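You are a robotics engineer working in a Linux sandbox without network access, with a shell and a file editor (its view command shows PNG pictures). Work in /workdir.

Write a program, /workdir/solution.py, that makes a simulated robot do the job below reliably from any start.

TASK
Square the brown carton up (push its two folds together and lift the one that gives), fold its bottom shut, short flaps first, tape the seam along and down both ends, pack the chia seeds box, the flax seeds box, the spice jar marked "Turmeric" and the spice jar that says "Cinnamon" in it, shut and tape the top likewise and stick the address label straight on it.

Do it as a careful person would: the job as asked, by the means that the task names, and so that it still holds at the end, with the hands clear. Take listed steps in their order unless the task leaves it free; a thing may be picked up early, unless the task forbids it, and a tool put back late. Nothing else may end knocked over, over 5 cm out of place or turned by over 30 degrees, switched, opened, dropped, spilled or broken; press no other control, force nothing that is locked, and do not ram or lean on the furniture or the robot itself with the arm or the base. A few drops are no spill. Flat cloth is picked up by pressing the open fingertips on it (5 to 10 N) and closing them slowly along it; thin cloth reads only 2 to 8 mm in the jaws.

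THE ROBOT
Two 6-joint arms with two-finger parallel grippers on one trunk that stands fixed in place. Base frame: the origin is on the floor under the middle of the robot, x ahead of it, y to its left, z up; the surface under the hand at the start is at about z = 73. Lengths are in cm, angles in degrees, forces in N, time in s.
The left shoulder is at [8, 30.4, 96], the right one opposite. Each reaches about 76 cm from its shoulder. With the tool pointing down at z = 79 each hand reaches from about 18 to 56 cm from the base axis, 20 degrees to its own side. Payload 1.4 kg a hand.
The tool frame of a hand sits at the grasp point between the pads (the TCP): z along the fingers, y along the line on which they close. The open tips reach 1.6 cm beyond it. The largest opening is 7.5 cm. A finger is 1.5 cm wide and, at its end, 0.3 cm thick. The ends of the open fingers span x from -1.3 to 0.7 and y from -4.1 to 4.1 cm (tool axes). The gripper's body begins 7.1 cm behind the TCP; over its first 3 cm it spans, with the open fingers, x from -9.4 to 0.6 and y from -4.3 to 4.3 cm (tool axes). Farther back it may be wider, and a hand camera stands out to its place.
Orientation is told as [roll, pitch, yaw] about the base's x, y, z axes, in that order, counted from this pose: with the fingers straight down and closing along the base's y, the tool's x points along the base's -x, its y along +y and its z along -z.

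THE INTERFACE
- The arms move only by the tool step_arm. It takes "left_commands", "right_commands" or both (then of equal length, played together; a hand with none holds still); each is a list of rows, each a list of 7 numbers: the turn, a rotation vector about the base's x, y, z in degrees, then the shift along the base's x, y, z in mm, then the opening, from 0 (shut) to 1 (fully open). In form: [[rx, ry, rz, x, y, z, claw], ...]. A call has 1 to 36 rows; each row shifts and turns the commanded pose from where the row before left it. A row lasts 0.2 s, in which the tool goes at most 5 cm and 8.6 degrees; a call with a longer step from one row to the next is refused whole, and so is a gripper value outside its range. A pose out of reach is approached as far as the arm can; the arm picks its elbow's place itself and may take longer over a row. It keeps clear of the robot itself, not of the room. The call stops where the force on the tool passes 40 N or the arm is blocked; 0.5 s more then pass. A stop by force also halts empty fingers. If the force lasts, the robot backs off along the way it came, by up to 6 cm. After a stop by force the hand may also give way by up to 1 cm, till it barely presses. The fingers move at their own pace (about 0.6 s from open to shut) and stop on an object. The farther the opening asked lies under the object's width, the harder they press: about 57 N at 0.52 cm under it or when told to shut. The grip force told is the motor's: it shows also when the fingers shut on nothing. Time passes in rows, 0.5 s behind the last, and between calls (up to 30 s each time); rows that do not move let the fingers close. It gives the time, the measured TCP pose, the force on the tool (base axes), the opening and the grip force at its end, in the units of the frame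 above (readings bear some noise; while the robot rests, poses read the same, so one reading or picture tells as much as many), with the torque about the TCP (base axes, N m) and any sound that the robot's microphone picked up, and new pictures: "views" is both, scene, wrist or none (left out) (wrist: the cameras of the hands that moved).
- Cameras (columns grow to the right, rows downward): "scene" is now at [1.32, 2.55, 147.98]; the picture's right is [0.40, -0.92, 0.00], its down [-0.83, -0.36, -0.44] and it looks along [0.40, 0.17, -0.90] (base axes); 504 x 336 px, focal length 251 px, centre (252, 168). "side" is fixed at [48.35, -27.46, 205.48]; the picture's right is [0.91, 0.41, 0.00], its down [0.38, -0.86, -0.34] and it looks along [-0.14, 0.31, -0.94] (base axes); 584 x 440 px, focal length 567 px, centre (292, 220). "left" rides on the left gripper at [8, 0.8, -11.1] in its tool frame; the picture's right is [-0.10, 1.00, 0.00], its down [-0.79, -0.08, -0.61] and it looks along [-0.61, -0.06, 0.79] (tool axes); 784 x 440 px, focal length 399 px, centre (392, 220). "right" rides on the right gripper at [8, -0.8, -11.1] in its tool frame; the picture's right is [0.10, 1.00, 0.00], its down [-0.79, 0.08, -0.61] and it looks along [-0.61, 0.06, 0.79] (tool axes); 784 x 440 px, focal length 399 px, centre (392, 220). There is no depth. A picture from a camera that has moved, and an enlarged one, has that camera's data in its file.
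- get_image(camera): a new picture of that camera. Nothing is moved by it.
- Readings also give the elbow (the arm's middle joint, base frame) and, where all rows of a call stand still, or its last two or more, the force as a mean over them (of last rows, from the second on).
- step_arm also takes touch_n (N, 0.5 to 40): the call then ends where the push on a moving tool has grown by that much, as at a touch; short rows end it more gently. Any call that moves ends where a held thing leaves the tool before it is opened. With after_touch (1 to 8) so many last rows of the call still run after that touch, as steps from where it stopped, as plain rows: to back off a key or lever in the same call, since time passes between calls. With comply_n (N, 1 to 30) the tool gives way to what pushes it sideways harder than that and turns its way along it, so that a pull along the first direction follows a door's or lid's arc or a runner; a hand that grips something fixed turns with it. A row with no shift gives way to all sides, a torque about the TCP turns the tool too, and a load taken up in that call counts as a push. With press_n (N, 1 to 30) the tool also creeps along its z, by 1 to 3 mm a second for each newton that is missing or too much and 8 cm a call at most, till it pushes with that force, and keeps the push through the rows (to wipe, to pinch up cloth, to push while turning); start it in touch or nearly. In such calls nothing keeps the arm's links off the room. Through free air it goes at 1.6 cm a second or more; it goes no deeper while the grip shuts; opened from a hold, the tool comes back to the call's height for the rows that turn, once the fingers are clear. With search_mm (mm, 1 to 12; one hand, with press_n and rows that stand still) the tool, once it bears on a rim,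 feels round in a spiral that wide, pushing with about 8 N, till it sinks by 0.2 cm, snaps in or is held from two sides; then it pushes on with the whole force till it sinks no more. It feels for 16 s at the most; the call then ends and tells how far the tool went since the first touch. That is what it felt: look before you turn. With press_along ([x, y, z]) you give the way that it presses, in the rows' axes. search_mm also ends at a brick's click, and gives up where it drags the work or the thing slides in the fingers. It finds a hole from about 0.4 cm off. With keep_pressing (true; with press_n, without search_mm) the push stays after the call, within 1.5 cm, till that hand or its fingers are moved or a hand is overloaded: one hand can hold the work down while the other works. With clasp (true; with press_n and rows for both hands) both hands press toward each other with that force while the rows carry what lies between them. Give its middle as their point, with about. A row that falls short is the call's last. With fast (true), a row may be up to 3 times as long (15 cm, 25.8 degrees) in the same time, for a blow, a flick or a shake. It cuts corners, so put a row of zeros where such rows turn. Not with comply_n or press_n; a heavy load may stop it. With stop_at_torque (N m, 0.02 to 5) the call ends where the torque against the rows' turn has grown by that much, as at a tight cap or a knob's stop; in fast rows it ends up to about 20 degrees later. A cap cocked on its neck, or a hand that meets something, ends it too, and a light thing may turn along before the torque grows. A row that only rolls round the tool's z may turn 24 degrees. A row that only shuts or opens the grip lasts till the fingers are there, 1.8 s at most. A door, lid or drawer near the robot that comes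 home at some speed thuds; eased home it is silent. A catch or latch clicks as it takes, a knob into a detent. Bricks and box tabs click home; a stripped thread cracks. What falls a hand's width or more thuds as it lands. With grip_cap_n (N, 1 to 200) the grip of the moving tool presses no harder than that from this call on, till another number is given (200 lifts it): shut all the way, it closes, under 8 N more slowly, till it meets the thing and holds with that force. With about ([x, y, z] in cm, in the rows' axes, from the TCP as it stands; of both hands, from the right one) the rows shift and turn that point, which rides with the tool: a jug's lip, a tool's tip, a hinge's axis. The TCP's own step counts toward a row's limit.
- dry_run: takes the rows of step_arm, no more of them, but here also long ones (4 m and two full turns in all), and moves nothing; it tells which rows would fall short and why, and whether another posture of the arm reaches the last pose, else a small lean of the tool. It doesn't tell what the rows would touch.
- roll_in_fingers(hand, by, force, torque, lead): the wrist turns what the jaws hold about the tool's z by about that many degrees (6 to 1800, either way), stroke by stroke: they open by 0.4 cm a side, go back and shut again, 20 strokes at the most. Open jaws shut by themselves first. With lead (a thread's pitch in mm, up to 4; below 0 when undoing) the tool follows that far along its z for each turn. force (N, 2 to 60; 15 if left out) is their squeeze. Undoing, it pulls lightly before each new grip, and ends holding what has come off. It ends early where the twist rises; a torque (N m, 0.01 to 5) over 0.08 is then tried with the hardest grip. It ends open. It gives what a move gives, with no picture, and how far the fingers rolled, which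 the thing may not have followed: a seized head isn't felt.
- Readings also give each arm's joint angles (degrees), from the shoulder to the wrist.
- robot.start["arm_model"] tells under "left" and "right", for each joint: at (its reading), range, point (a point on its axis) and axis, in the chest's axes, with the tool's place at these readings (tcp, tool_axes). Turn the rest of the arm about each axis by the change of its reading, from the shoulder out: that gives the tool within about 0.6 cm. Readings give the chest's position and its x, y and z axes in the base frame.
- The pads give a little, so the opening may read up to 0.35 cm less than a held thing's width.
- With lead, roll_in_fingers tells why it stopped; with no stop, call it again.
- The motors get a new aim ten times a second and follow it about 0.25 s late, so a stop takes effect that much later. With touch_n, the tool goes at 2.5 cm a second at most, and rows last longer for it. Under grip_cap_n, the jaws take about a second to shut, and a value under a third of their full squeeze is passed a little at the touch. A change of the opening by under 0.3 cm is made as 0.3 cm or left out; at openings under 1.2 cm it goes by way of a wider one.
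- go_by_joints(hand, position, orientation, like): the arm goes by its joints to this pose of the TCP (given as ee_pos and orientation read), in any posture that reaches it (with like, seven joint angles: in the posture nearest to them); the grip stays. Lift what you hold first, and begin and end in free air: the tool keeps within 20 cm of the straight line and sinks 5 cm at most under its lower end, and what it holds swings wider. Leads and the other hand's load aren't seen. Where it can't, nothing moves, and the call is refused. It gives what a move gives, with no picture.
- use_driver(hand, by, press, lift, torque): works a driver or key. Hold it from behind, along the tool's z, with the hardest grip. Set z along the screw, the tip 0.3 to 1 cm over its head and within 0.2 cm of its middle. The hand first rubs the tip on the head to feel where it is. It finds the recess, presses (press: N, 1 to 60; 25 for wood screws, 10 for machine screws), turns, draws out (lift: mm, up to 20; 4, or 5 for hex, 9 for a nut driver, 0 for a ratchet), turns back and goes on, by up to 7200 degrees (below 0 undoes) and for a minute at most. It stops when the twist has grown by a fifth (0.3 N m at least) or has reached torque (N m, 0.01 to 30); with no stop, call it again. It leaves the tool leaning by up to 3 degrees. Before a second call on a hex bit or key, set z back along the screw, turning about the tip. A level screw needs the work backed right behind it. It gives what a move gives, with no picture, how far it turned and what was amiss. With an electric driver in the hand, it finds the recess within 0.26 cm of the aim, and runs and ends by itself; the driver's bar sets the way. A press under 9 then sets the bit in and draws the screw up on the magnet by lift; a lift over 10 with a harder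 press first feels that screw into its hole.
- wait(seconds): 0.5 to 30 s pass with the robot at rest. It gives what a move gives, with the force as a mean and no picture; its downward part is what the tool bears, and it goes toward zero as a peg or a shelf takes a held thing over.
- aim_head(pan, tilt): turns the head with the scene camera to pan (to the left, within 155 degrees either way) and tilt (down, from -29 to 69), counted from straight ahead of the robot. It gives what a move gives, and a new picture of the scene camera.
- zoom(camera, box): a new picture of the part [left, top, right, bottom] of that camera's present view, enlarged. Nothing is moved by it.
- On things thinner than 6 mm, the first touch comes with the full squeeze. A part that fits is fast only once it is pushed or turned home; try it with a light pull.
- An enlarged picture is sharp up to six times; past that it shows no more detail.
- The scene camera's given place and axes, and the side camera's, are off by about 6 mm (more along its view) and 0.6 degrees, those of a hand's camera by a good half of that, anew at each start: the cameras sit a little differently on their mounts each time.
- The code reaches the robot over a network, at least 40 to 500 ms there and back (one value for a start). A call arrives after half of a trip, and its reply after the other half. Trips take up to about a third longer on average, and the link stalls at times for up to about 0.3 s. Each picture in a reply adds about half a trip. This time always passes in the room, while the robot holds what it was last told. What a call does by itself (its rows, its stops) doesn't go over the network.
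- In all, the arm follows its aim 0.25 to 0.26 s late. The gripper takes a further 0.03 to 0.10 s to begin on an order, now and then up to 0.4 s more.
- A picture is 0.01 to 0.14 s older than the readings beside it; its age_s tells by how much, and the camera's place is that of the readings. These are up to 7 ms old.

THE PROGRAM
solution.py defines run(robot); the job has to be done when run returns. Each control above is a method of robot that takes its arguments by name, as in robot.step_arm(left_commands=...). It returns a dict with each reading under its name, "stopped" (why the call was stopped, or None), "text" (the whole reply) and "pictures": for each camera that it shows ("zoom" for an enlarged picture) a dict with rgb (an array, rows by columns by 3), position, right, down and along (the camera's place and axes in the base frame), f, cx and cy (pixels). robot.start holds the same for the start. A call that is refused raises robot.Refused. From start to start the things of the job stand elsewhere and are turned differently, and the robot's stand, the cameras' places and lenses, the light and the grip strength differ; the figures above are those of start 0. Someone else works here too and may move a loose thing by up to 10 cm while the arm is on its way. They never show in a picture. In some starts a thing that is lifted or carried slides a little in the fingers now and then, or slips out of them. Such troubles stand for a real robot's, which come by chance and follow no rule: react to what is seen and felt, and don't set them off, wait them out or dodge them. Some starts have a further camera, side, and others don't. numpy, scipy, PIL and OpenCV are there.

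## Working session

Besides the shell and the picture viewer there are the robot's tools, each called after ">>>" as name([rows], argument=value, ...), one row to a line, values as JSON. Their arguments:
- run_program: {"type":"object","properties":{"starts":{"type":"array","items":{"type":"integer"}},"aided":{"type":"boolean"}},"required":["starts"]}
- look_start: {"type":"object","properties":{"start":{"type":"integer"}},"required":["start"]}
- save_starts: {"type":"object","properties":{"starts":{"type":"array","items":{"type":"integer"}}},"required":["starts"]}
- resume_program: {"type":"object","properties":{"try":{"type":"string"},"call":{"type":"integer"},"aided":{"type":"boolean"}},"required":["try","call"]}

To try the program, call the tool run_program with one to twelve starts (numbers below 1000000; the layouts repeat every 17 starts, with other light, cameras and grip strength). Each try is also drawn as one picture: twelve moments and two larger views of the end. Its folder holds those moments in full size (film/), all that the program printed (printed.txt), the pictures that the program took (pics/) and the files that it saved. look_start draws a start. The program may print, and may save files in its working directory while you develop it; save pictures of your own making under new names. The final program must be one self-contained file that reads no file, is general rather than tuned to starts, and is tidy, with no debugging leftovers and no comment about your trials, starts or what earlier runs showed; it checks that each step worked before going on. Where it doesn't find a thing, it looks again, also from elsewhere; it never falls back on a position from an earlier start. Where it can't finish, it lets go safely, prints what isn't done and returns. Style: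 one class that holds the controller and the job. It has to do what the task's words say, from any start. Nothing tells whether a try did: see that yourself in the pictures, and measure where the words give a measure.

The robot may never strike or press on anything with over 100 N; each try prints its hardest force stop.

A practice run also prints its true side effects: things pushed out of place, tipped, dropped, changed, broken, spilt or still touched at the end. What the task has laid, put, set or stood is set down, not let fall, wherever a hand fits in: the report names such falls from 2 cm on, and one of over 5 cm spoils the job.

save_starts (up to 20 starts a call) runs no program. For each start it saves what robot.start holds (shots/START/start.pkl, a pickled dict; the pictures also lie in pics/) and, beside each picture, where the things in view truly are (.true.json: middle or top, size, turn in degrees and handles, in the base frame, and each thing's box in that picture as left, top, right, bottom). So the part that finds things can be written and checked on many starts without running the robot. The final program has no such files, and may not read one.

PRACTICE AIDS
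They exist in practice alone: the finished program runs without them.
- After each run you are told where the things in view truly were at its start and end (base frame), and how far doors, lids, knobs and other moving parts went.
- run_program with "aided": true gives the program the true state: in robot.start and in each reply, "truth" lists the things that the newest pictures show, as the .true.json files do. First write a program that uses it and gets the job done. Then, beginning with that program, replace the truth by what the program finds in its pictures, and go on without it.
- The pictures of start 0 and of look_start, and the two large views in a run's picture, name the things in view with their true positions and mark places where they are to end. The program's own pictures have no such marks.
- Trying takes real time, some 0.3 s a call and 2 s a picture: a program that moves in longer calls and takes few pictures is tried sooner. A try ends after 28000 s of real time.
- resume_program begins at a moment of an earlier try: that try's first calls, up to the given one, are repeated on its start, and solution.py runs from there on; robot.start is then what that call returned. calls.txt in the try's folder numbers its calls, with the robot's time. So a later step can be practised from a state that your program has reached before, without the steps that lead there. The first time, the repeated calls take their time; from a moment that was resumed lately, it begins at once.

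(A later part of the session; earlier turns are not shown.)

```bash
cd /workdir && cat src/c_control.py src/d_capture.py
```

```text
class CartonPacker:
    """Controls the two arms and does the job."""

    def __init__(self, robot):
        self.robot = robot
        self.reading = robot.start
        self.random = np.random.default_rng(0)
        self.heard = ''
        # What the calibration finds: the joints' offsets and give under load, and how bases and cameras sit.
        self.errors = {hand: np.zeros(10) for hand in SIDE}
        self.base_error = {hand: np.eye(4) for hand in SIDE}
        self.mount_error = {hand: np.eye(4) for hand in SIDE}
        self.head_error = np.eye(4)
        self.head = None
        # What each arm was last told: as the controller knows it, and as pose and wrench in the room.
        self.told = {hand: self.read_pose(hand) for hand in SIDE}
        self.aim = {hand: (self.hand_pose(hand), np.zeros(6)) for hand in SIDE}
        self.opening = {hand: self.reading[hand + '_gripper_width'] for hand in SIDE}
        self.load = {hand: None for hand in SIDE}
        # Obstacles by name, each a list of boxes.
        self.solids = {
            'table': [box(np.eye(4), (10, -120, 50), (150, 120, TABLE))],
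            'robot': [box(np.eye(4), (-30, -43, 80), (15, 43, 89.5)), box(np.eye(4), (-14, -5, 88), (0, 5, 145)),
                      box(np.eye(4), (-14, -11, 139), (7, 11, 160))],
            'room': [box(np.eye(4), (-30, 68, 50), (150, 120, 200)), box(np.eye(4), (80, -120, 50), (150, 120, 200))],
            'unknown': [box(np.eye(4), (10, -120, 50), (150, 120, 83)), box(np.eye(4), (62, -12, 50), (99, 60, 105))]}
        self.carton = None
        self.things = {}
        self.wood = None
        self.table_edge = None

    # ------------------------------------------------------------ readings and kinematics

    def call(self, name, **arguments):
        reply = getattr(self.robot, name)(**arguments)
        if 'left_ee_pos' in reply:
            self.reading = reply
        self.heard += ''.join(line for line in reply['text'].splitlines() if line.startswith('heard'))
        return reply

    def read_pose(self, hand):
        rotation = Rotation.from_euler('xyz', self.reading[hand + '_orientation'], degrees=True).as_matrix()
        return pose(rotation @ DOWN, self.reading[hand + '_ee_pos'])

    @staticmethod
    def joint_error(hand, angles, errors):
        return errors[:6] + np.r_[0, errors[6:10], 0] * own_weight(hand, angles)

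    def hand_angles(self, hand):
        angles = inverse(hand, self.read_pose(hand))[0]
        return angles + self.joint_error(hand, angles, self.errors[hand])

    def pose_at(self, hand, angles):
        return self.base_error[hand] @ forward(hand, angles)[0]

    def hand_pose(self, hand):
        """Where the hand truly is."""
        return self.pose_at(hand, self.hand_angles(hand))

    def fingertip(self, hand):
        return apply(self.hand_pose(hand), TIP * Z)

    def width(self, hand):
        return self.reading[hand + '_gripper_width']

    def solve(self, hand, frames):
        """True joint angles for poses, and their margin to the limits and to full stretch in degrees."""
        angles, slack = inverse(hand, np.linalg.inv(self.base_error[hand]) @ frames)
        read = angles - self.errors[hand][:6]
        margin = np.minimum(read - LOWER - (0, 0, 0, 0, 6, 0), UPPER - (0, 0, 0, 0, 6, 0) - read).min(-1)
        return angles, np.minimum(margin, 8 * slack)

    def aimed_angles(self, hand):
        return self.solve(hand, self.aim[hand][0])[0]

    # ------------------------------------------------------------ keeping clear

    def balls(self, hand, angles=None, opening=None):
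        angles = self.aimed_angles(hand) if angles is None else angles
        opening = self.opening[hand] if opening is None else opening
        load = self.load[hand]['balls'] if self.load[hand] else np.zeros((0, 4))
        centres, radii = arm_balls(hand, angles, opening, load)
        return apply(self.base_error[hand], centres), radii

    def obstacles(self, without=()):
        solids = dict(self.solids)
        if self.carton and 'carton' not in without:
            solids.update({name: [panel] for name, panel in carton_panels(self.carton).items()})
        return [solid for name, group in solids.items() if name not in without for solid in group]

    def clearance(self, hand, angles, obstacles, opening=None, tips=0, other=None):
        """The room around an arm in each posture; so many balls from each fingertip up do not count.

        other holds the other arm's balls, as it stands if left out; () leaves that arm out.
        """
        centres, radii = self.balls(hand, angles, opening)
        centres, radii = centres[..., 2 * tips:, :], radii[2 * tips:]
        room = np.full(centres.shape[:-2], 9.)
        flat = centres.reshape(-1, 3)
        low, high = flat.min(0) - 9, flat.max(0) + 9
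        for solid in obstacles:
            extent = corners(solid).reshape(-1, 3)
            if (extent.max(0) > low).all() and (extent.min(0) < high).all():
                room = np.minimum(room, (box_distance(centres[..., :-2, :], solid) - radii[:-2]).min(-1))
        other = self.along(OTHER[hand], self.aim[OTHER[hand]][0]) if other is None else other
        own = (centres[..., -4:, :], radii[-4:] - .5)
        pairs = [(centres[..., :-13, :], radii[:-13], *own)] + ([(centres, widened(radii), *other)] if other else [])
        for mine, my_radii, theirs, their_radii in pairs:
            square = ((mine**2).sum(-1)[..., :, None] + (theirs**2).sum(-1)[..., None, :]
                      - 2 * mine @ np.swapaxes(theirs, -1, -2))
            gaps = np.sqrt(np.maximum(square, 0)) - my_radii[:, None] - their_radii
            room = np.minimum(room, gaps.min((-1, -2)) - .5)
        return room

    def rate(self, hand, candidates, obstacles, **options):
        """How comfortably the arm passes each row of poses: below 0 it cannot, 1 is ample."""
        angles, margin = self.solve(hand, candidates)
        jump = abs(np.diff(angles, axis=1)).max((1, 2), initial=0)
        rating = np.minimum(np.minimum((margin.min(1) - 1) / 8, (100 - jump) / 20), 1.)
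        hopeful = np.flatnonzero(rating > -.5)
        for part in np.array_split(hopeful, len(hopeful) * candidates.shape[1] // 1500 + 1):
            if len(part):
                room = self.clearance(hand, angles[part], obstacles, **options).min(1)
                rating[part] = np.minimum(rating[part], room / 1.2)
        return rating

    def best(self, what, rating, cost=0):
        """The index of the best of the rated ways to do something."""
        if rating.max() <= -.15:
            raise Trouble('found no way to ' + what)
        return int(np.argmax(np.where(rating > min(.2, rating.max() - .05), rating - cost, -np.inf)))

    def choose(self, what, hand, candidates, obstacles, cost=0, **options):
        return candidates[self.best(what, self.rate(hand, candidates, obstacles, **options), cost)]

    def along(self, hand, frames, opening=None):
        """An arm's balls at each of some poses."""
        centres, radii = self.balls(hand, self.solve(hand, frames)[0], opening)
        return centres, widened(radii)

    def plan(self, hand, start, goal, obstacles):
        """Joint angles at the corners of a free way (two trees of postures grown towards each other)."""
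        weights = np.array([.7, .7, .6, .4, .35, .25])
        ends = np.array([start, goal])
        end_room = self.clearance(hand, ends, obstacles) - .25

        def free(a, b):
            steps = int(np.linalg.norm((b - a) * weights) / 1.2) + 2
            way = a + (b - a) * np.linspace(0, 1, steps)[:, None]
            from_ends = np.linalg.norm((way[:, None] - ends) * weights, axis=-1)
            needed = np.minimum((end_room + .12 * np.maximum(from_ends - 2, 0)).min(1), 2.5)
            return (self.clearance(hand, way, obstacles) >= needed).all()

        way = [start, goal] if free(start, goal) else None
        trees = [[[start]], [[goal]]]
        low, high = LOWER + self.errors[hand][:6] + 8, UPPER + self.errors[hand][:6] - 8
        for attempt in range(1500):
            if way:
                break
            grown, met = trees[attempt % 2], trees[1 - attempt % 2]
            spread = self.random.uniform(8, 50)
            wish = start + (goal - start) * self.random.uniform() + self.random.normal(0, spread, 6) + (0, -10, 0, 0, 0, 0)
            wish = np.clip(wish, low + (0, 0, 15, 0, 8, 0), high - (0, 0, 0, 0, 8, 0))
            branch = min(grown, key=lambda b: np.linalg.norm((b[-1] - wish) * weights))
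            wish = branch[-1] + (wish - branch[-1]) * min(1, 35 / np.linalg.norm((wish - branch[-1]) * weights))
            if free(branch[-1], wish):
                grown.append(branch + [wish])
                for twig in sorted(met, key=lambda b: np.linalg.norm((b[-1] - wish) * weights))[:2]:
                    if free(wish, twig[-1]):
                        way = (grown[-1] + twig[::-1])[::-1 if attempt % 2 else 1]
                        break
        if not way:
            raise Trouble(f'found no free way for the {hand} arm')
        for _ in range(12 if len(way) > 2 else 0):
            a, b = np.sort(self.random.uniform(-.5, len(way) - .5, 2)).clip(0, len(way) - 1)
            first, last = (way[int(t)] + (way[math.ceil(t)] - way[int(t)]) * (t % 1) for t in (a, b))
            if math.ceil(b) - int(a) > 1 and free(first, last):
                way = way[:math.ceil(a)] + [first, last] + way[int(b) + 1:]
        return way

    # ------------------------------------------------------------ moving

    def follow(self, ways, step=2., hold=1, openings=None, **options):
        """Leads hands through waypoints, each a pose or (pose, wrench that the hand exerts about its TCP).

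        The joints are soft, so a wrench is made by aiming each joint as far beyond its place as it will give.
        """
        traces = {hand: [self.aim[hand]] for hand in ways}
        for waypoints in zip(*ways.values()):
            legs, count = {}, 1
            for hand, waypoint in zip(ways, waypoints):
                first, pushed = traces[hand][-1]
                last, push = waypoint if isinstance(waypoint, tuple) else (waypoint, np.zeros(6))
                turned, moved = between(first, last), last[:3, 3] - first[:3, 3]
                legs[hand] = first, pushed, turned, moved, push - pushed
                effort = np.linalg.norm((push - pushed) * (1, 1, 1, .05, .05, .05))
                count = max(count, math.ceil(np.linalg.norm(moved) / step + effort / 2.5 - 1e-6),
                            math.ceil(np.linalg.norm(turned) / min(7, 3 + 2 * step) + effort / 5 - 1e-6))
            for hand, (first, pushed, turned, moved, more) in legs.items():
                traces[hand] += [(pose(spin(turned * t) @ first[:3, :3], first[:3, 3] + moved * t), pushed + more * t)
                                 for t in np.arange(1, count + 1) / count]
        self.opening.update(openings or {})
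        targets = {hand: self.commands(hand, trace[1:] + trace[-1:] * hold) for hand, trace in traces.items()}
        reply = self.send(targets, options)
        self.aim.update({hand: trace[-1] for hand, trace in traces.items()})
        return reply

    def commands(self, hand, trace):
        """The poses to tell the controller so that the hand takes the poses and exerts the wrenches."""
        frames, wrenches = np.array([t[0] for t in trace]), np.array([t[1] for t in trace])
        angles, margin = self.solve(hand, frames)
        if margin.min() < -10:
            raise Trouble(f'the {hand} arm cannot reach that far')
        if self.load[hand]:
            lift = self.load[hand]['weight'] * Z
            wrenches[:, :3] += lift
            wrenches[:, 3:] += np.cross(frames[:, :3, :3] @ self.load[hand]['centre'], lift)
        angles = angles + joint_torques(hand, angles, wrenches) / STIFFNESS \
            - self.joint_error(hand, angles, self.errors[hand])
        return forward(hand, np.clip(angles, LOWER + (.5, .5, 16, .5, 2, .5), UPPER - (.5, .5, .5, .5, 2, .5)))[0]

    def send(self, targets, options):
        """Turns the poses into rows and plays them."""
        moves = {}
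        for hand, frames in targets.items():
            before = np.concatenate([self.told[hand][None], frames[:-1]])
            moves[hand] = np.hstack([between(before, frames), 10 * (frames - before)[:, :3, 3]])
        splits = np.max([np.maximum(np.linalg.norm(move[:, :3], axis=1) / 8.4, np.linalg.norm(move[:, 3:], axis=1) / 49)
                         for move in moves.values()], 0).astype(int) + 1
        rows = {hand: [[*row, min(1., self.opening[hand] / FULL_OPENING)]
                       for row in np.repeat(move / splits[:, None], splits, 0).round(5).tolist()]
                for hand, move in moves.items()}
        total = int(splits.sum())
        for part in np.array_split(np.arange(total), math.ceil(total / 36)):
            reply = self.call('step_arm', **{hand + '_commands': rows[hand][part[0]:part[-1] + 1] for hand in rows},
                              **options)
            if reply['stopped'] or 'out of reach' in reply['text']:
                for hand in rows:
                    self.told[hand], self.aim[hand] = self.read_pose(hand), (self.hand_pose(hand), np.zeros(6))
                raise Trouble('an arm was stopped: ' + str(reply['stopped'] or 'out of reach'))
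        self.told.update({hand: frames[-1] for hand, frames in targets.items()})
        return reply

    def move(self, hand, *waypoints, opening=None, **options):
        return self.follow({hand: waypoints}, openings=None if opening is None else {hand: opening}, **options)

    def grip(self, hand, opening, hold=3, **options):
        return self.move(hand, self.aim[hand], opening=opening, hold=hold, **options)

    def travel(self, hand, goal, opening=None, without=(), **options):
        """Takes a hand to a pose round all that is in its way."""
        if opening is not None and abs(opening - self.opening[hand]) > .05:
            self.grip(hand, opening, hold=1)
        angles = self.solve(hand, goal)[0]
        way = self.plan(hand, self.aimed_angles(hand), angles, self.obstacles(without))
        frames = []
        for a, b in zip(way, way[1:]):
            fine = self.pose_at(hand, a + (b - a) * np.linspace(0, 1, 12)[:, None])
            count = max(np.linalg.norm(np.diff(fine[:, :3, 3], axis=0), axis=1).sum() / 3.4,
                        np.linalg.norm(between(fine[:-1], fine[1:]), axis=1).sum() / 6, abs(b - a).max() / 7)
            if count > .01:
                speeds = np.r_[.5, np.ones(math.ceil(count) - 1), .5]
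                frames += list(self.pose_at(hand, a + (b - a) * (np.cumsum(speeds) / speeds.sum())[:, None]))
        return self.move(hand, *frames, goal, step=4.5, **options)

    def park(self, *hands):
        for hand in hands or SIDE:
            goal = standing(20, 55 * SIDE[hand], 60 * SIDE[hand], 100) @ pose(DOWN)
            if not np.allclose(goal, self.aim[hand][0], atol=.01):
                self.travel(hand, goal, hold=0)

    def photo(self, points, scale=3):
        """An enlarged picture of the head camera that shows the points, put together from tiles of equal exposure."""
        size = np.array(self.head['rgb'].shape[1::-1])
        tile, overlap = size // scale, 3
        pixels = project(self.head, points)
        low, high = np.clip(pixels.min(0), 0, size), np.clip(pixels.max(0), 0, size)
        counts = np.maximum(np.ceil((high - low - overlap) / (tile - overlap)), 1).astype(int)
        extent = np.minimum(counts * (tile - overlap) + overlap, size)
        origin = np.clip((low + high - extent) / 2, 0, size - extent).astype(int)
        image = np.full((*(extent[::-1] * scale), 3), np.nan, np.float32)
        for index in itertools.product(*map(range, counts)):
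            corner = np.minimum(index * (tile - overlap), extent - tile)
            part = self.call('zoom', camera='scene', box=np.r_[origin + corner, origin + corner + tile].tolist())
            part = cv2.resize(part['pictures']['zoom']['rgb'], tuple(tile * scale)).astype(np.float32)
            (left, top), (right, bottom) = corner * scale, (corner + tile) * scale
            window = image[top:bottom, left:right]
            shared = (window.max(-1) < 245) & (part.max(-1) < 245)
            window[:] = part * window[shared].sum(0) / part[shared].sum(0) if shared.sum() > 50 else part
        image *= min(1.6, 235 / np.percentile(image, 99.5))
        picture = dict(self.head, rgb=image.clip(0, 255).astype(np.uint8), f=self.head['f'] * scale,
                       cx=(self.head['cx'] - origin[0]) * scale, cy=(self.head['cy'] - origin[1]) * scale)
        return seen_from(picture, camera_pose(picture) @ self.head_error)

    def overview(self):
        return self.photo(corners(box(np.eye(4), (17, -78, TABLE), (72, 58, TABLE + 4))))

    def hand_views(self, hand, target, count=8):
        """Pictures of the table around a point from the hand's camera in many different postures."""
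        n = 6000
        along = unit(self.random.uniform((-.1, -1.2, -1), (1.3, 1.2, -1), (n, 3)))
        tips = target + self.random.uniform((-20, -16, 14), (8, 16, 27), (n, 3))
        frames = tool(along, self.random.normal(size=(n, 3)) * (1, 1, 0), tips)
        eye, gaze = apply(frames, (8, 0, -11)), frames[:, :3, :3] @ unit((-.45, 0, .9))
        spot = eye + gaze * ((TABLE - eye[:, 2]) / np.minimum(gaze[:, 2], -.1))[:, None]
        frames = frames[(gaze[:, 2] < -.68) & (np.linalg.norm(spot - target, axis=1) < 10) & (eye[:, 2] > 94)]
        angles, margin = self.solve(hand, frames)
        angles = angles[(margin > 8) & (angles[:, 1] > -35) & (angles[:, 2] < 145)]
        angles = angles[self.clearance(hand, angles, self.obstacles()) > 3.5]
        chosen = [0]
        while len(chosen) < count:
            apart = np.linalg.norm((angles[:, None] - angles[chosen]) * (1, 1, 1, 1, 1, .5), axis=-1)
            chosen.append(int(apart.min(1).argmax()))
        views = []
        while chosen:
            nearest = min(chosen, key=lambda k: abs(angles[k] - self.aimed_angles(hand)).max())
            chosen.remove(nearest)
            reply = self.travel(hand, self.pose_at(hand, angles[nearest]), FULL_OPENING, hold=2, views='wrist')
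            views.append(dict(reply['pictures'][hand], hand=hand, read=self.read_pose(hand)))
        self.park(hand)
        return views
```

```bash
cd /workdir && cat src/f_survey.py src/h_carry.py src/i_fold.py
```

```text
    # ------------------------------------------------------------ finding things

    def take_tone_of_wood(self, picture):
        image = top_view(picture, table_grid((24, -70), (72, 45), .5, TABLE))
        self.wood = np.nanmedian(image[abs(image[..., 1] - np.nanpercentile(image[..., 1], 30)) < .06], 0)

    def find_furniture(self, picture):
        """The trays, the table's near edge and the card that stands behind the goods."""
        points = table_grid((16, -80), (80, 60), .5, TABLE + .3)
        image = top_view(picture, points)
        paleness = self.paleness(image)
        bare = (abs(paleness[:, abs(points[0, :, 1] + 18) < 12] - .1) < .4).mean(1) > .6
        self.table_edge = points[np.flatnonzero(~bare[:50]).max(initial=0) + 1, 0, 0]
        on_table = np.isfinite(paleness) & (points[..., 0] > self.table_edge)
        places = best_places(np.where(on_table, (abs(paleness - .1) > .45) - .5, -.3), points, TRAY_SIZE, 6, 1.5)
        fits = [fit_model([picture], tray_model, place, (1.5, 1.5, 4)) for place in places if 25 < place[0] < 64]
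        self.solids['trays'] = []
        for side in (1, -1):
            values, quality = max((fit for fit in fits if side * (fit[0][1] + 18) > 0), key=lambda f: f[1], default=(0, 0))
            if quality < .25:
                raise Trouble('did not find the trays')
            self.solids['trays'] += tray_model(values)[1]
        off_trays = np.min([box_distance(points, tray) for tray in self.solids['trays']], 0) > 1
        bright = (paleness > .7) & (image[..., 0] > self.wood[0] - .1) & off_trays & (abs(points[..., 1] - 12) < 18)
        bright = cv2.morphologyEx((bright & (points[..., 0] > 50)).astype(np.uint8), cv2.MORPH_OPEN, np.ones((3, 3)))
        foot = points[bright.argmax(0), np.arange(bright.shape[1])][bright.any(0)]
        self.solids['card'] = []
        if len(foot) > 20:
            half = len(foot) // 2
            steps = foot[half:2 * half] - foot[:half]
            slope = np.median(steps[:, 0] / steps[:, 1])
            frame = standing(np.median(foot[:, 0] - slope * foot[:, 1]), 0, -math.degrees(math.atan(slope)))
            self.solids['card'] = [box(frame, (-.5, foot[0, 1] - 3, 0), (25, 50, 30))]

    def find_flat_carton(self, picture):
        self.take_tone_of_wood(picture)
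        points = table_grid((18, -60), (76, 20), .4, TABLE + .8)
        paleness = self.paleness(top_view(picture, points))
        evidence = np.where(paleness > .65, -.1, paleness.clip(-.2, .4))
        guesses = [(x - WIDTH / 2 * cos(yaw - half_turn), y - WIDTH / 2 * sin(yaw - half_turn), yaw - half_turn)
                   for x, y, yaw in best_places(evidence, points, (LENGTH + WIDTH, HEIGHT + 2 * FLAP), 2)
                   for half_turn in (0, 180)]
        values, quality = fit_best([picture], lambda v: outline(carton_panels(lying_carton(*v, 2)).values()), guesses,
                                   (1, 1, 4), keep=2)
        if quality < .2:
            raise Trouble('did not find the carton')
        self.carton = lying_carton(*values, 2)

    def find_gun(self, picture):
        points = table_grid((18, -80), (76, -20), .4, GUN_LEVEL)
        orange = (self.paleness(top_view(picture, points)) < -.6).astype(np.float32)
        (x, y, _), = best_places(orange, points, (11, 11), 1, yaws=[0])
        guesses = [(*(x, y) - apply(turn(Z, yaw), ROLL)[:2], yaw) for yaw in range(-60, 61, 12)]
        values, quality = fit_best([picture], lying_gun_model, guesses, (1.5, 1.5, 5))
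        if quality < .35:
            raise Trouble('did not find the tape gun')
        self.things['tape gun'] = values
        self.solids['tape gun'] = gun_solids(standing(*values, GUN_LEVEL))

    def find_thing(self, name, picture):
        """Looks for one of the goods, or for the label, on and around their tray."""
        level, tone, model, yaws = THINGS[name]
        tray = self.solids['trays'][0]
        middle = tray[0][:2, 3]
        points = table_grid(middle - 28, middle + 28, .5, level)
        off_tray = box_distance(points * (1, 1, 0) + TABLE * Z, tray)
        image = cv2.GaussianBlur(top_view(picture, points), (0, 0), 1.4)
        image -= np.median(image[(off_tray < .1) & (abs(self.paleness(image) - 1) < .3)], 0)
        points, image = points[off_tray < 6], image[off_tray < 6]
        likeness = -.5 * np.nan_to_num(np.linalg.norm((image - tone) * (.4, 1, 2), axis=-1), nan=1)
        others = [solid for other in (*THINGS, 'card') if other != name for solid in self.solids.get(other, [])]
        for solid in others:
            likeness[box_distance(points - Z, solid) < 1] = -1
        points, likeness = points[likeness > -.3], likeness[likeness > -.3]
        if not len(points):
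            raise Trouble('did not find the ' + name)
        scores = np.array([scan(picture, model, np.r_[middle, yaw], points - (*middle, level)) for yaw in yaws]) + likeness
        found = []
        for _ in range(4):
            k, i = np.unravel_index(scores.argmax(), scores.shape)
            scores[abs(wrap(np.subtract(yaws, yaws[k]), len(yaws) * 15))[:, None] + 20 * np.linalg.norm(points - points[i], axis=1) < 45] = -9
            values, quality = fit_model([dict(picture, solids=others)], model, (*points[i, :2], yaws[k]), (.6, .6, 8), (.3, .15, .08))
            found.append((quality + likeness[i], values))
        quality, values = max(found, key=lambda fit: fit[0])
        if quality < .1:
            raise Trouble('did not find the ' + name)
        self.things[name] = values
        self.solids[name] = [slab(standing(*values, TRAY_FLOOR), (4.1, 4.1), 7.3)] if model is jar_model else model(values)[1]

    def survey(self):
        """Looks the table over, calibrates cameras and arms, and finds everything."""
        self.head = self.call('aim_head', pan=-5, tilt=63)['pictures']['scene']
        self.park()
        reference = self.overview()
        self.find_flat_carton(reference)
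        target = np.array([42, -18, TABLE])
        views = self.hand_views('left', target) + self.hand_views('right', target)
        self.calibrate(reference, views)
        self.find_all(seen_from(reference, camera_pose(reference) @ self.head_error))
        del self.solids['unknown']
        self.calibrate(reference, views, self.touch_table('left') + self.touch_table('right'))
        self.find_all(self.overview())

    def find_all(self, picture):
        self.find_flat_carton(picture)
        self.find_furniture(picture)
        self.find_gun(picture)
        for name in THINGS:
            self.find_thing(name, picture)

    def look(self, points, scale=3):
        """A picture of the points from the head that knows what hides them."""
        balls = [self.balls(hand, self.hand_angles(hand), self.width(hand)) for hand in SIDE]
        return dict(self.photo(points, scale), balls=tuple(np.concatenate(part) for part in zip(*balls)))

    def clear_view(self, points):
        """Takes the arms out of the head's sight of the points."""
        for hand in SIDE:
            centres, radii = self.balls(hand)
            if hidden(self.head['position'], points, [], (centres, radii + 1.5)).any():
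                self.park(hand)

    def measure_carton(self, reach=2., turned=4., skew=3., flaps=0., clear=True):
        """Corrects the carton's pose, skew and upper flaps, which may be off by so much. Returns how well they fit."""
        carton = self.carton
        points = np.concatenate([corners(panel) for panel in carton_panels(carton).values()])
        middle = points.mean(0)
        if clear:
            self.clear_view(points)
        picture = self.look(middle + (points - middle) * (1.1 + reach / 15))
        picture['solids'] = [solid for name in (*THINGS, 'tape gun') for solid in self.solids.get(name, [])]

        def changed(values):
            return dict(carton, frame=shift((*values[:2], 0)) @ turn(Z, values[2], middle) @ carton['frame'],
                        skew=carton['skew'] + values[3], upper=carton['upper'] + values[4:])

        def model(values):
            return outline(carton_panels(changed(values)).values())

        steps = np.arange(-2 * reach, 2 * reach + .1, .6)
        offsets = np.column_stack(grid(steps, steps, [0]))
        guesses = []
        for yaw in np.linspace(-2, 2, 2 * int(turned / 2) + 1) * turned:
            scores = scan(picture, model, np.r_[0, 0, yaw, np.zeros(5)], offsets)
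            guesses.append((scores.max(), np.r_[offsets[scores.argmax(), :2], yaw, np.zeros(5)]))
        guesses = [guess for _, guess in sorted(guesses, key=lambda guess: -guess[0])[:3]] + [np.zeros(8)]
        spread = np.r_[.8, .8, 3, skew, np.broadcast_to(flaps, 4)] + .01
        values, quality = fit_best([picture], model, guesses, spread, keep=2)
        self.carton = changed(values)
        return quality

    # ------------------------------------------------------------ moving the carton between two fingertips

    def carry_carton(self, frames, axle, squeeze=6., bias=0.):
        """Takes the carton through poses with a fingertip on each end wall, so that it is free to swing about them.

        axle is their middle in the carton's frame; bias sets them off in opposite senses to keep an open tube square.
        """
        frames = np.concatenate([frames[:1], frames[:1], frames, frames[-1:], frames[-1:]])
        gaps = np.r_[3.5, 2.2, np.full(len(frames) - 4, .25), 2.2, 3.5]
        lifts = np.r_[4, np.zeros(len(frames) - 2), 4]
        panels = moving_panels([dict(self.carton, frame=frame) for frame in frames])
        obstacles = self.obstacles(['carton']) + list(panels.values())
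        yaws = np.unwrap(yaw_of(frames), period=360)
        lean, slant, roll, lag = grid([25, 38, 50, 62], [-.2, .15, .5], np.arange(0, 360, 30), [0, .4])
        ways, other = {}, ()
        for hand in ('left', 'right'):
            end = -SIDE[hand]
            points = axle + np.outer(end * (LENGTH / 2 + BOARD + gaps), X) + end * bias * Y
            tips = (frames[:, :3, :3] @ points[..., None])[..., 0] + frames[:, :3, 3] + np.outer(lifts, Z)
            along = np.column_stack([-end * sin(lean), slant, -cos(lean)])
            grips = tool(along, -Y, np.zeros(3)) @ turn(Z, roll)
            headings = yaws - np.outer(lag, yaws - yaws[np.abs(wrap(yaws + 90)).argmin()])
            cost = abs(lean - 38) / 40 + abs(slant - .15) + abs(sin(roll)) / 3 + lag / 2
            ways[hand] = self.choose('take hold of the carton', hand, shift(tips) @ turn(Z, headings) @ grips[:, None],
                                     obstacles, cost, opening=0, tips=6, other=other)
            other = self.along(hand, ways[hand], 0)
        for hand, way in ways.items():
            self.travel(hand, way[0], 0, hold=0)
        pushes = {hand: [pushing(pose, SIDE[hand] * squeeze * frame[:3, 0]) for pose, frame in zip(way[2:-2], frames[2:-2])]
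                  for hand, way in ways.items()}
        self.follow({hand: way[1:3] for hand, way in ways.items()}, step=.8)
        self.follow({hand: way[:1] for hand, way in pushes.items()}, hold=2)
        self.follow(pushes, step=1.2, hold=2)
        self.carton = dict(self.carton, frame=frames[-1])
        self.follow({hand: way[-3:] for hand, way in ways.items()}, step=1)

    def resting(self, frame, x, y):
        """The carton's pose, moved so that it rests on the table with its middle over x, y."""
        points = np.concatenate([corners(panel) for panel in carton_panels(dict(self.carton, frame=frame)).values()])
        return shift((x - frame[0, 3], y - frame[1, 3], TABLE - points[:, 2].min())) @ frame

    def tumble_carton(self, place, **options):
        """Tips the carton a quarter turn away from the robot and sets it down at a place (x, y).

        Its ends change their names, so that the upper flaps are those that point at the robot.
        """
        start = self.carton['frame']
        panels = np.concatenate([corners(panel) for panel in carton_panels(self.carton).values()])
        ahead = np.cross(Z, start[:3, 0])
        reach, height = ((panels - start[:3, 3]) @ ahead).max(), start[2, 3] - TABLE
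        level = turn(Z, wrap(-90 - yaw_of(start))) @ start
        x, y = place
        pivots = [min(start[0, 3] + reach, 55)] * 6 + [x - height] * 5
        tilts = [0, 10, 20, 30, 40, 50, 50, 60, 70, 80, 90]
        frames = [shift(-.3 * Z * (tilt > 0)) @ self.resting(turn(Y, tilt) @ level, pivot - reach * cos(tilt) + height * sin(tilt), y)
                  for pivot, tilt in zip(pivots, tilts)]
        frames = [start, shift(.5 * Z) @ start, shift(.5 * Z) @ frames[0], *frames[1:6],
                  shift(1.8 * Z) @ frames[5], shift(1.8 * Z) @ frames[6], *frames[6:]]
        self.carry_carton(np.array(frames), -3.5 * ahead @ start[:3, :3], **options)
        opposite = [FAR, RIGHT, NEAR, LEFT]
        self.carton = {'frame': shift(.3 * Z) @ frames[-1] @ turn(X, 180), 'skew': 90,
                       'upper': self.carton['lower'][opposite], 'lower': self.carton['upper'][opposite]}

    # ------------------------------------------------------------ holding the carton by a flap

    def flap_grips(self, hand, wall, states, gap, aside=0., **options):
        """Rows of poses that take an upper flap between the fingers, go with it through states and leave it.

        The hand comes in so far aside of the flap's first place. Returns the rows, their rating and where they grip.
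        """
        place, depth, lean, side = grid(np.arange(-7, 7.1, 1.75), [3.7, 4.5, 5.2], np.arange(-75, 76, 7.5), [1, -1])
        along = np.outer(sin(lean), X) - np.outer(cos(lean), Z)
        middle = np.column_stack([place, np.full(len(place), -BOARD / 2), depth])
        grips = tool(along, np.cross(np.outer(side, Y), along), middle + TIP * along)
        flap = box(np.eye(4), (-LENGTH / 2, -BOARD, -HEIGHT), (LENGTH / 2, 0, FLAP))
        free = (box_distance(apply(grips, HAND_BALLS[:, :3]), flap) - HAND_BALLS[:, 3]).min(1) > .4
        backs = np.arange(3, 14, .5)
        drawn = apply(grips[:, None] @ shift(-backs[:, None] * Z), FINGER_BALLS[:, :2] @ np.array([X, Z]))
        back = backs[((box_distance(drawn, flap) - FINGER_BALLS[:, 2]).min(-1) < 1).sum(1).clip(0, len(backs) - 1)]
        states = [states[0], states[0], *states, states[-1], states[-1]]
        flaps = np.array([flap_frame(state, wall, state['upper'][wall]) for state in states])
        flaps[:2] = flaps[:2] @ shift(aside * Y)
        ways = flaps @ grips[free, None]
        ways[:, [0, -1]] = ways[:, [0, -1]] @ shift(-back[free, None, None] * Z)
        panels = [panel for name, panel in moving_panels(states).items() if name != ('upper', wall)]
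        openings = np.r_[gap, gap, np.full(len(states) - 4, BOARD), 2, 2]
        rating = self.rate(hand, ways, self.obstacles(['carton']) + panels, opening=openings, tips=4, **options)
        return ways, rating, place[free], depth[free], lean[free]

    def take_flap(self, hand, way, gap):
        self.travel(hand, way[0], gap, hold=0)
        self.move(hand, way[1], step=1.2)
        self.move(hand, way[2], opening=0, step=.3, hold=5, grip_cap_n=25)
        if not .08 < self.width(hand) < .7:
            self.leave_flap(hand, way[1::-1], gap)
            raise Trouble('did not get hold of the flap')

    def leave_flap(self, hand, way, gap=2.):
        self.move(hand, way[-2], step=1, hold=0)
        self.grip(hand, gap, hold=2)
        self.move(hand, way[-1], step=1.5, hold=0)

    def stand_up(self, x, y, yaw):
        """Lifts the lying carton by its uppermost near flap and stands it on its far end."""
        start = self.carton['frame']
        wall = FAR if start[2, 1] > 0 else NEAR
        twist = wrap(yaw - yaw_of(start))
        share = np.linspace(0, 1, 10)
        middles = start[:2, 3] + np.outer(share**2, (x, y) - start[:2, 3])
        frames = [shift(1.5 * Z) @ self.resting(turn(Z, twist * t**2) @ turn(start[:3, 0], -90 * t) @ start, *middle)
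                  for t, middle in zip(share, middles)]
        states = [dict(self.carton, frame=frame) for frame in (*frames[1:], shift(-1.7 * Z) @ frames[-1])]
        for bend in (10, 15, 20):
            bent = dict(self.carton, upper=self.carton['upper'] - bend * np.eye(4)[wall])
            ways, rating, along, depth, _ = self.flap_grips('left', wall, [bent, *states], 3.4, 4.5 * sin(bend))
            if rating.max() > .3:
                break
        way = ways[self.best('stand the carton up', rating, abs(along) / 20 + depth / 5)]
        self.take_flap('left', way, 3.4)
        self.move('left', *way[3:-2], step=1.5, hold=2)
        self.carton = dict(self.carton, frame=shift(.2 * Z) @ states[-1]['frame'])
        self.leave_flap('left', way)

    def free_place(self, x, y, yaw):
        """The place nearest to a wished one at which the carton stands clear of the trays and the table's edge."""
        u, v = grid(np.linspace(-1, 1, 7), np.linspace(-1, 1, 7))
        rim = np.column_stack([u * (LENGTH / 2 + BOARD), v * (WIDTH / 2 + BOARD), 0 * u])
        places = np.column_stack(grid(x + np.arange(-4, 12, .5), y + np.arange(-14, 10, .5), [yaw]))
        room = np.minimum(self.floor_room(places, rim), apply(standing(*places.T), rim)[..., 0].min(1) - self.table_edge)
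        return places[np.argmin(np.linalg.norm(places[:, :2] - (x, y), axis=1) + 20 * np.maximum(2.2 - room, 0))]

    def place_carton(self, x, y, yaw):
        """Leads the standing carton to a place by one of its long flaps."""
        for attempt in range(5):
            start = self.carton['frame']
            gap, twist = np.array([x, y, start[2, 3]]) - start[:3, 3], wrap(yaw - yaw_of(start), 180)
            if np.linalg.norm(gap) < 1.3 + .4 * attempt and abs(twist) < 5 + 1.5 * attempt:
                self.face_carton(yaw)
                return
            holds = []
            for share in 1, .6, .35:
                frames = [shift(t * gap) @ turn(Z, t * twist, start[:3, 3]) @ start for t in np.linspace(0, share, 6)]
                states = [dict(self.carton, frame=frame) for frame in frames]
                for hand, wall in itertools.product(SIDE, (NEAR, FAR)):
                    ways, rating, along, depth, _ = self.flap_grips(hand, wall, states, 2.6)
                    holds.append((np.minimum(rating, .6).max() + share / 3, hand, states, ways, rating, abs(along) / 20 + depth / 5))
                if max(hold[0] for hold in holds) > .6:
                    break
            _, hand, states, ways, rating, cost = max(holds, key=lambda hold: hold[0])
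            way = ways[self.best('move the carton', rating, cost)]
            self.take_flap(hand, way, 2.6)
            self.move(hand, *shift(.3 * Z) @ way[3:-2], step=1, hold=2)
            self.carton = states[-1]
            self.leave_flap(hand, way)
            self.mine('placed', self.measure_carton(skew=3, flaps=8 * (self.carton['upper'] > 10)))
        raise Trouble('could not bring the carton to its place')

    def face_carton(self, yaw):
        """Names the standing carton's walls so that its yaw is near the given one."""
        carton = self.carton
        if abs(wrap(yaw_of(carton['frame']) - yaw)) > 90:
            middle = np.mean([frame[:3, 3] for frame in wall_frames(carton)], 0)
            self.carton = dict(carton, frame=turn(Z, 180, middle) @ carton['frame'],
                               upper=np.roll(carton['upper'], 2), lower=np.roll(carton['lower'], 2))

    # ------------------------------------------------------------ folding the flaps

    def with_flaps(self, angles, *walls):
        """The carton's states with these upper flaps at each of the angles."""
        chosen = np.isin(range(4), walls)
        return [dict(self.carton, upper=np.where(chosen, angle, self.carton['upper'])) for angle in angles]

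    def fold_short_flaps(self, limit):
        """Pushes both short flaps in at once, so that the pushes cancel, as far as the limit allows."""
        first = self.carton['upper'][[RIGHT, LEFT]].min()
        pushed = np.linspace(first, limit, 10)
        angles = np.r_[first - 25, first - 25, pushed, np.linspace(limit, .55 * limit, 4)[1:], .55 * limit]
        lifts = np.r_[5, np.zeros(len(angles) - 2), 7]
        panels = moving_panels(self.with_flaps(np.maximum(angles, first), RIGHT, LEFT))
        lean, slant, roll = grid([20, 28, 35, 45], [-.1, .15, .35], [0, 30, -30, 60, -60, 90, -90, 180])
        ways, pushes, other = {}, {}, ()
        for hand, wall in ('left', LEFT), ('right', RIGHT):
            flaps = flap_frame(self.carton, wall, angles)
            inwards = wall_frames(self.carton)[wall][:3, 1]
            along = np.outer(sin(lean), inwards) - np.outer(cos(lean), Z) + np.outer(slant, self.carton['frame'][:3, 1])
            tips = apply(flaps, (0, -.7, 5.3)) + np.outer(lifts, Z)
            grips = tool(along, -inwards, np.zeros(3)) @ turn(Z, roll)
            ways[hand] = self.choose('fold the short flaps', hand, shift(tips) @ grips[:, None],
                                     self.obstacles(['carton']) + list(panels.values()),
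                                     abs(lean - 35) / 40 + abs(slant - .15) + abs(sin(roll)) / 2, opening=0, tips=8, other=other)
            other = self.along(hand, ways[hand], 0)
            forces = 4.5 * np.minimum((pushed - first) / 20, 1)[:, None] * flaps[2:12, :3, 1]
            pushes[hand] = [pushing(frame, force) for frame, force in zip(ways[hand][2:], forces)]
        for hand, way in ways.items():
            self.travel(hand, way[0], 0, hold=0)
        self.follow({hand: way[1:2] for hand, way in ways.items()}, step=1.5)
        self.follow(pushes, step=.8)
        self.call('wait', seconds=8)
        self.follow({hand: way[12:] for hand, way in ways.items()}, step=1.5)
        self.carton, = self.with_flaps([.63 * limit], RIGHT, LEFT)

    def hold_short_flaps(self):
        """Presses both short flaps down with the open right fingers, on the near side of the seam. Returns the way out."""
        across, lean, side = grid([-1.6, -2.2, -2.8], [10, 16, 22, 28], [1, -1])
        grips = tool(np.outer(sin(lean), Y) - np.outer(cos(lean), Z), np.outer(side, Y), np.outer(across, Y))
        ways = carton_top(self.carton) @ shift(np.outer([9, 4, 2, -.6], Z)) @ grips[:, None]
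        panels = carton_panels(self.with_flaps([120], RIGHT, LEFT)[0])
        way = self.choose('hold the short flaps', 'right', ways, self.obstacles(['carton']) + list(panels.values()),
                          abs(across + 2.8) + abs(lean - 22) / 20, opening=FULL_OPENING, tips=2, other=())
        self.park('left')
        self.travel('right', way[0], FULL_OPENING, hold=0)
        self.move('right', way[1], way[2], pushing(way[3], -7 * Z), step=.8, hold=2)
        self.carton, = self.with_flaps([92], RIGHT, LEFT)
        return way[2::-1]

    def fold_long_flap(self, wall):
        """Takes a long flap by its left end and turns it down about its crease, on which the hand presses."""
        first = self.carton['upper'][wall]
        gap = 3.2 if first < 20 else 2.4
        states = [dict(state, upper=np.maximum(state['upper'], (-90, 105, -90, 105)))
                  for state in self.with_flaps(np.r_[np.linspace(first, 75, 6), 60, 45], wall)]
        ways, rating, along, depth, lean = self.flap_grips('left', wall, states, gap)
        rating = np.where((abs(along) > 5) & (along * lean < 0), rating + .3, -1)
        way = ways[self.best('fold a long flap', rating, abs(abs(lean) - 62) / 60 + depth / 4 - abs(along) / 10)]
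        self.take_flap('left', way, gap)
        crease = flap_frame(self.carton, wall, 0)
        at = apply(np.linalg.inv(way[2]) @ crease, apply(np.linalg.inv(crease), way[2][:3, 3])[0] * X)
        turns = [pushing(frame, -down * Z, at, -torque * crease[:3, 0])
                 for frame, down, torque in zip(way[2:], [6] * 6 + [3, 0], [0] + [35] * 5 + [15, 0])]
        self.move('left', *turns[:6])
        self.tell('folded')
        self.call('wait', seconds=6)
        self.move('left', *turns[6:])
        self.carton, = self.with_flaps([42], wall)
        self.leave_flap('left', way)
```

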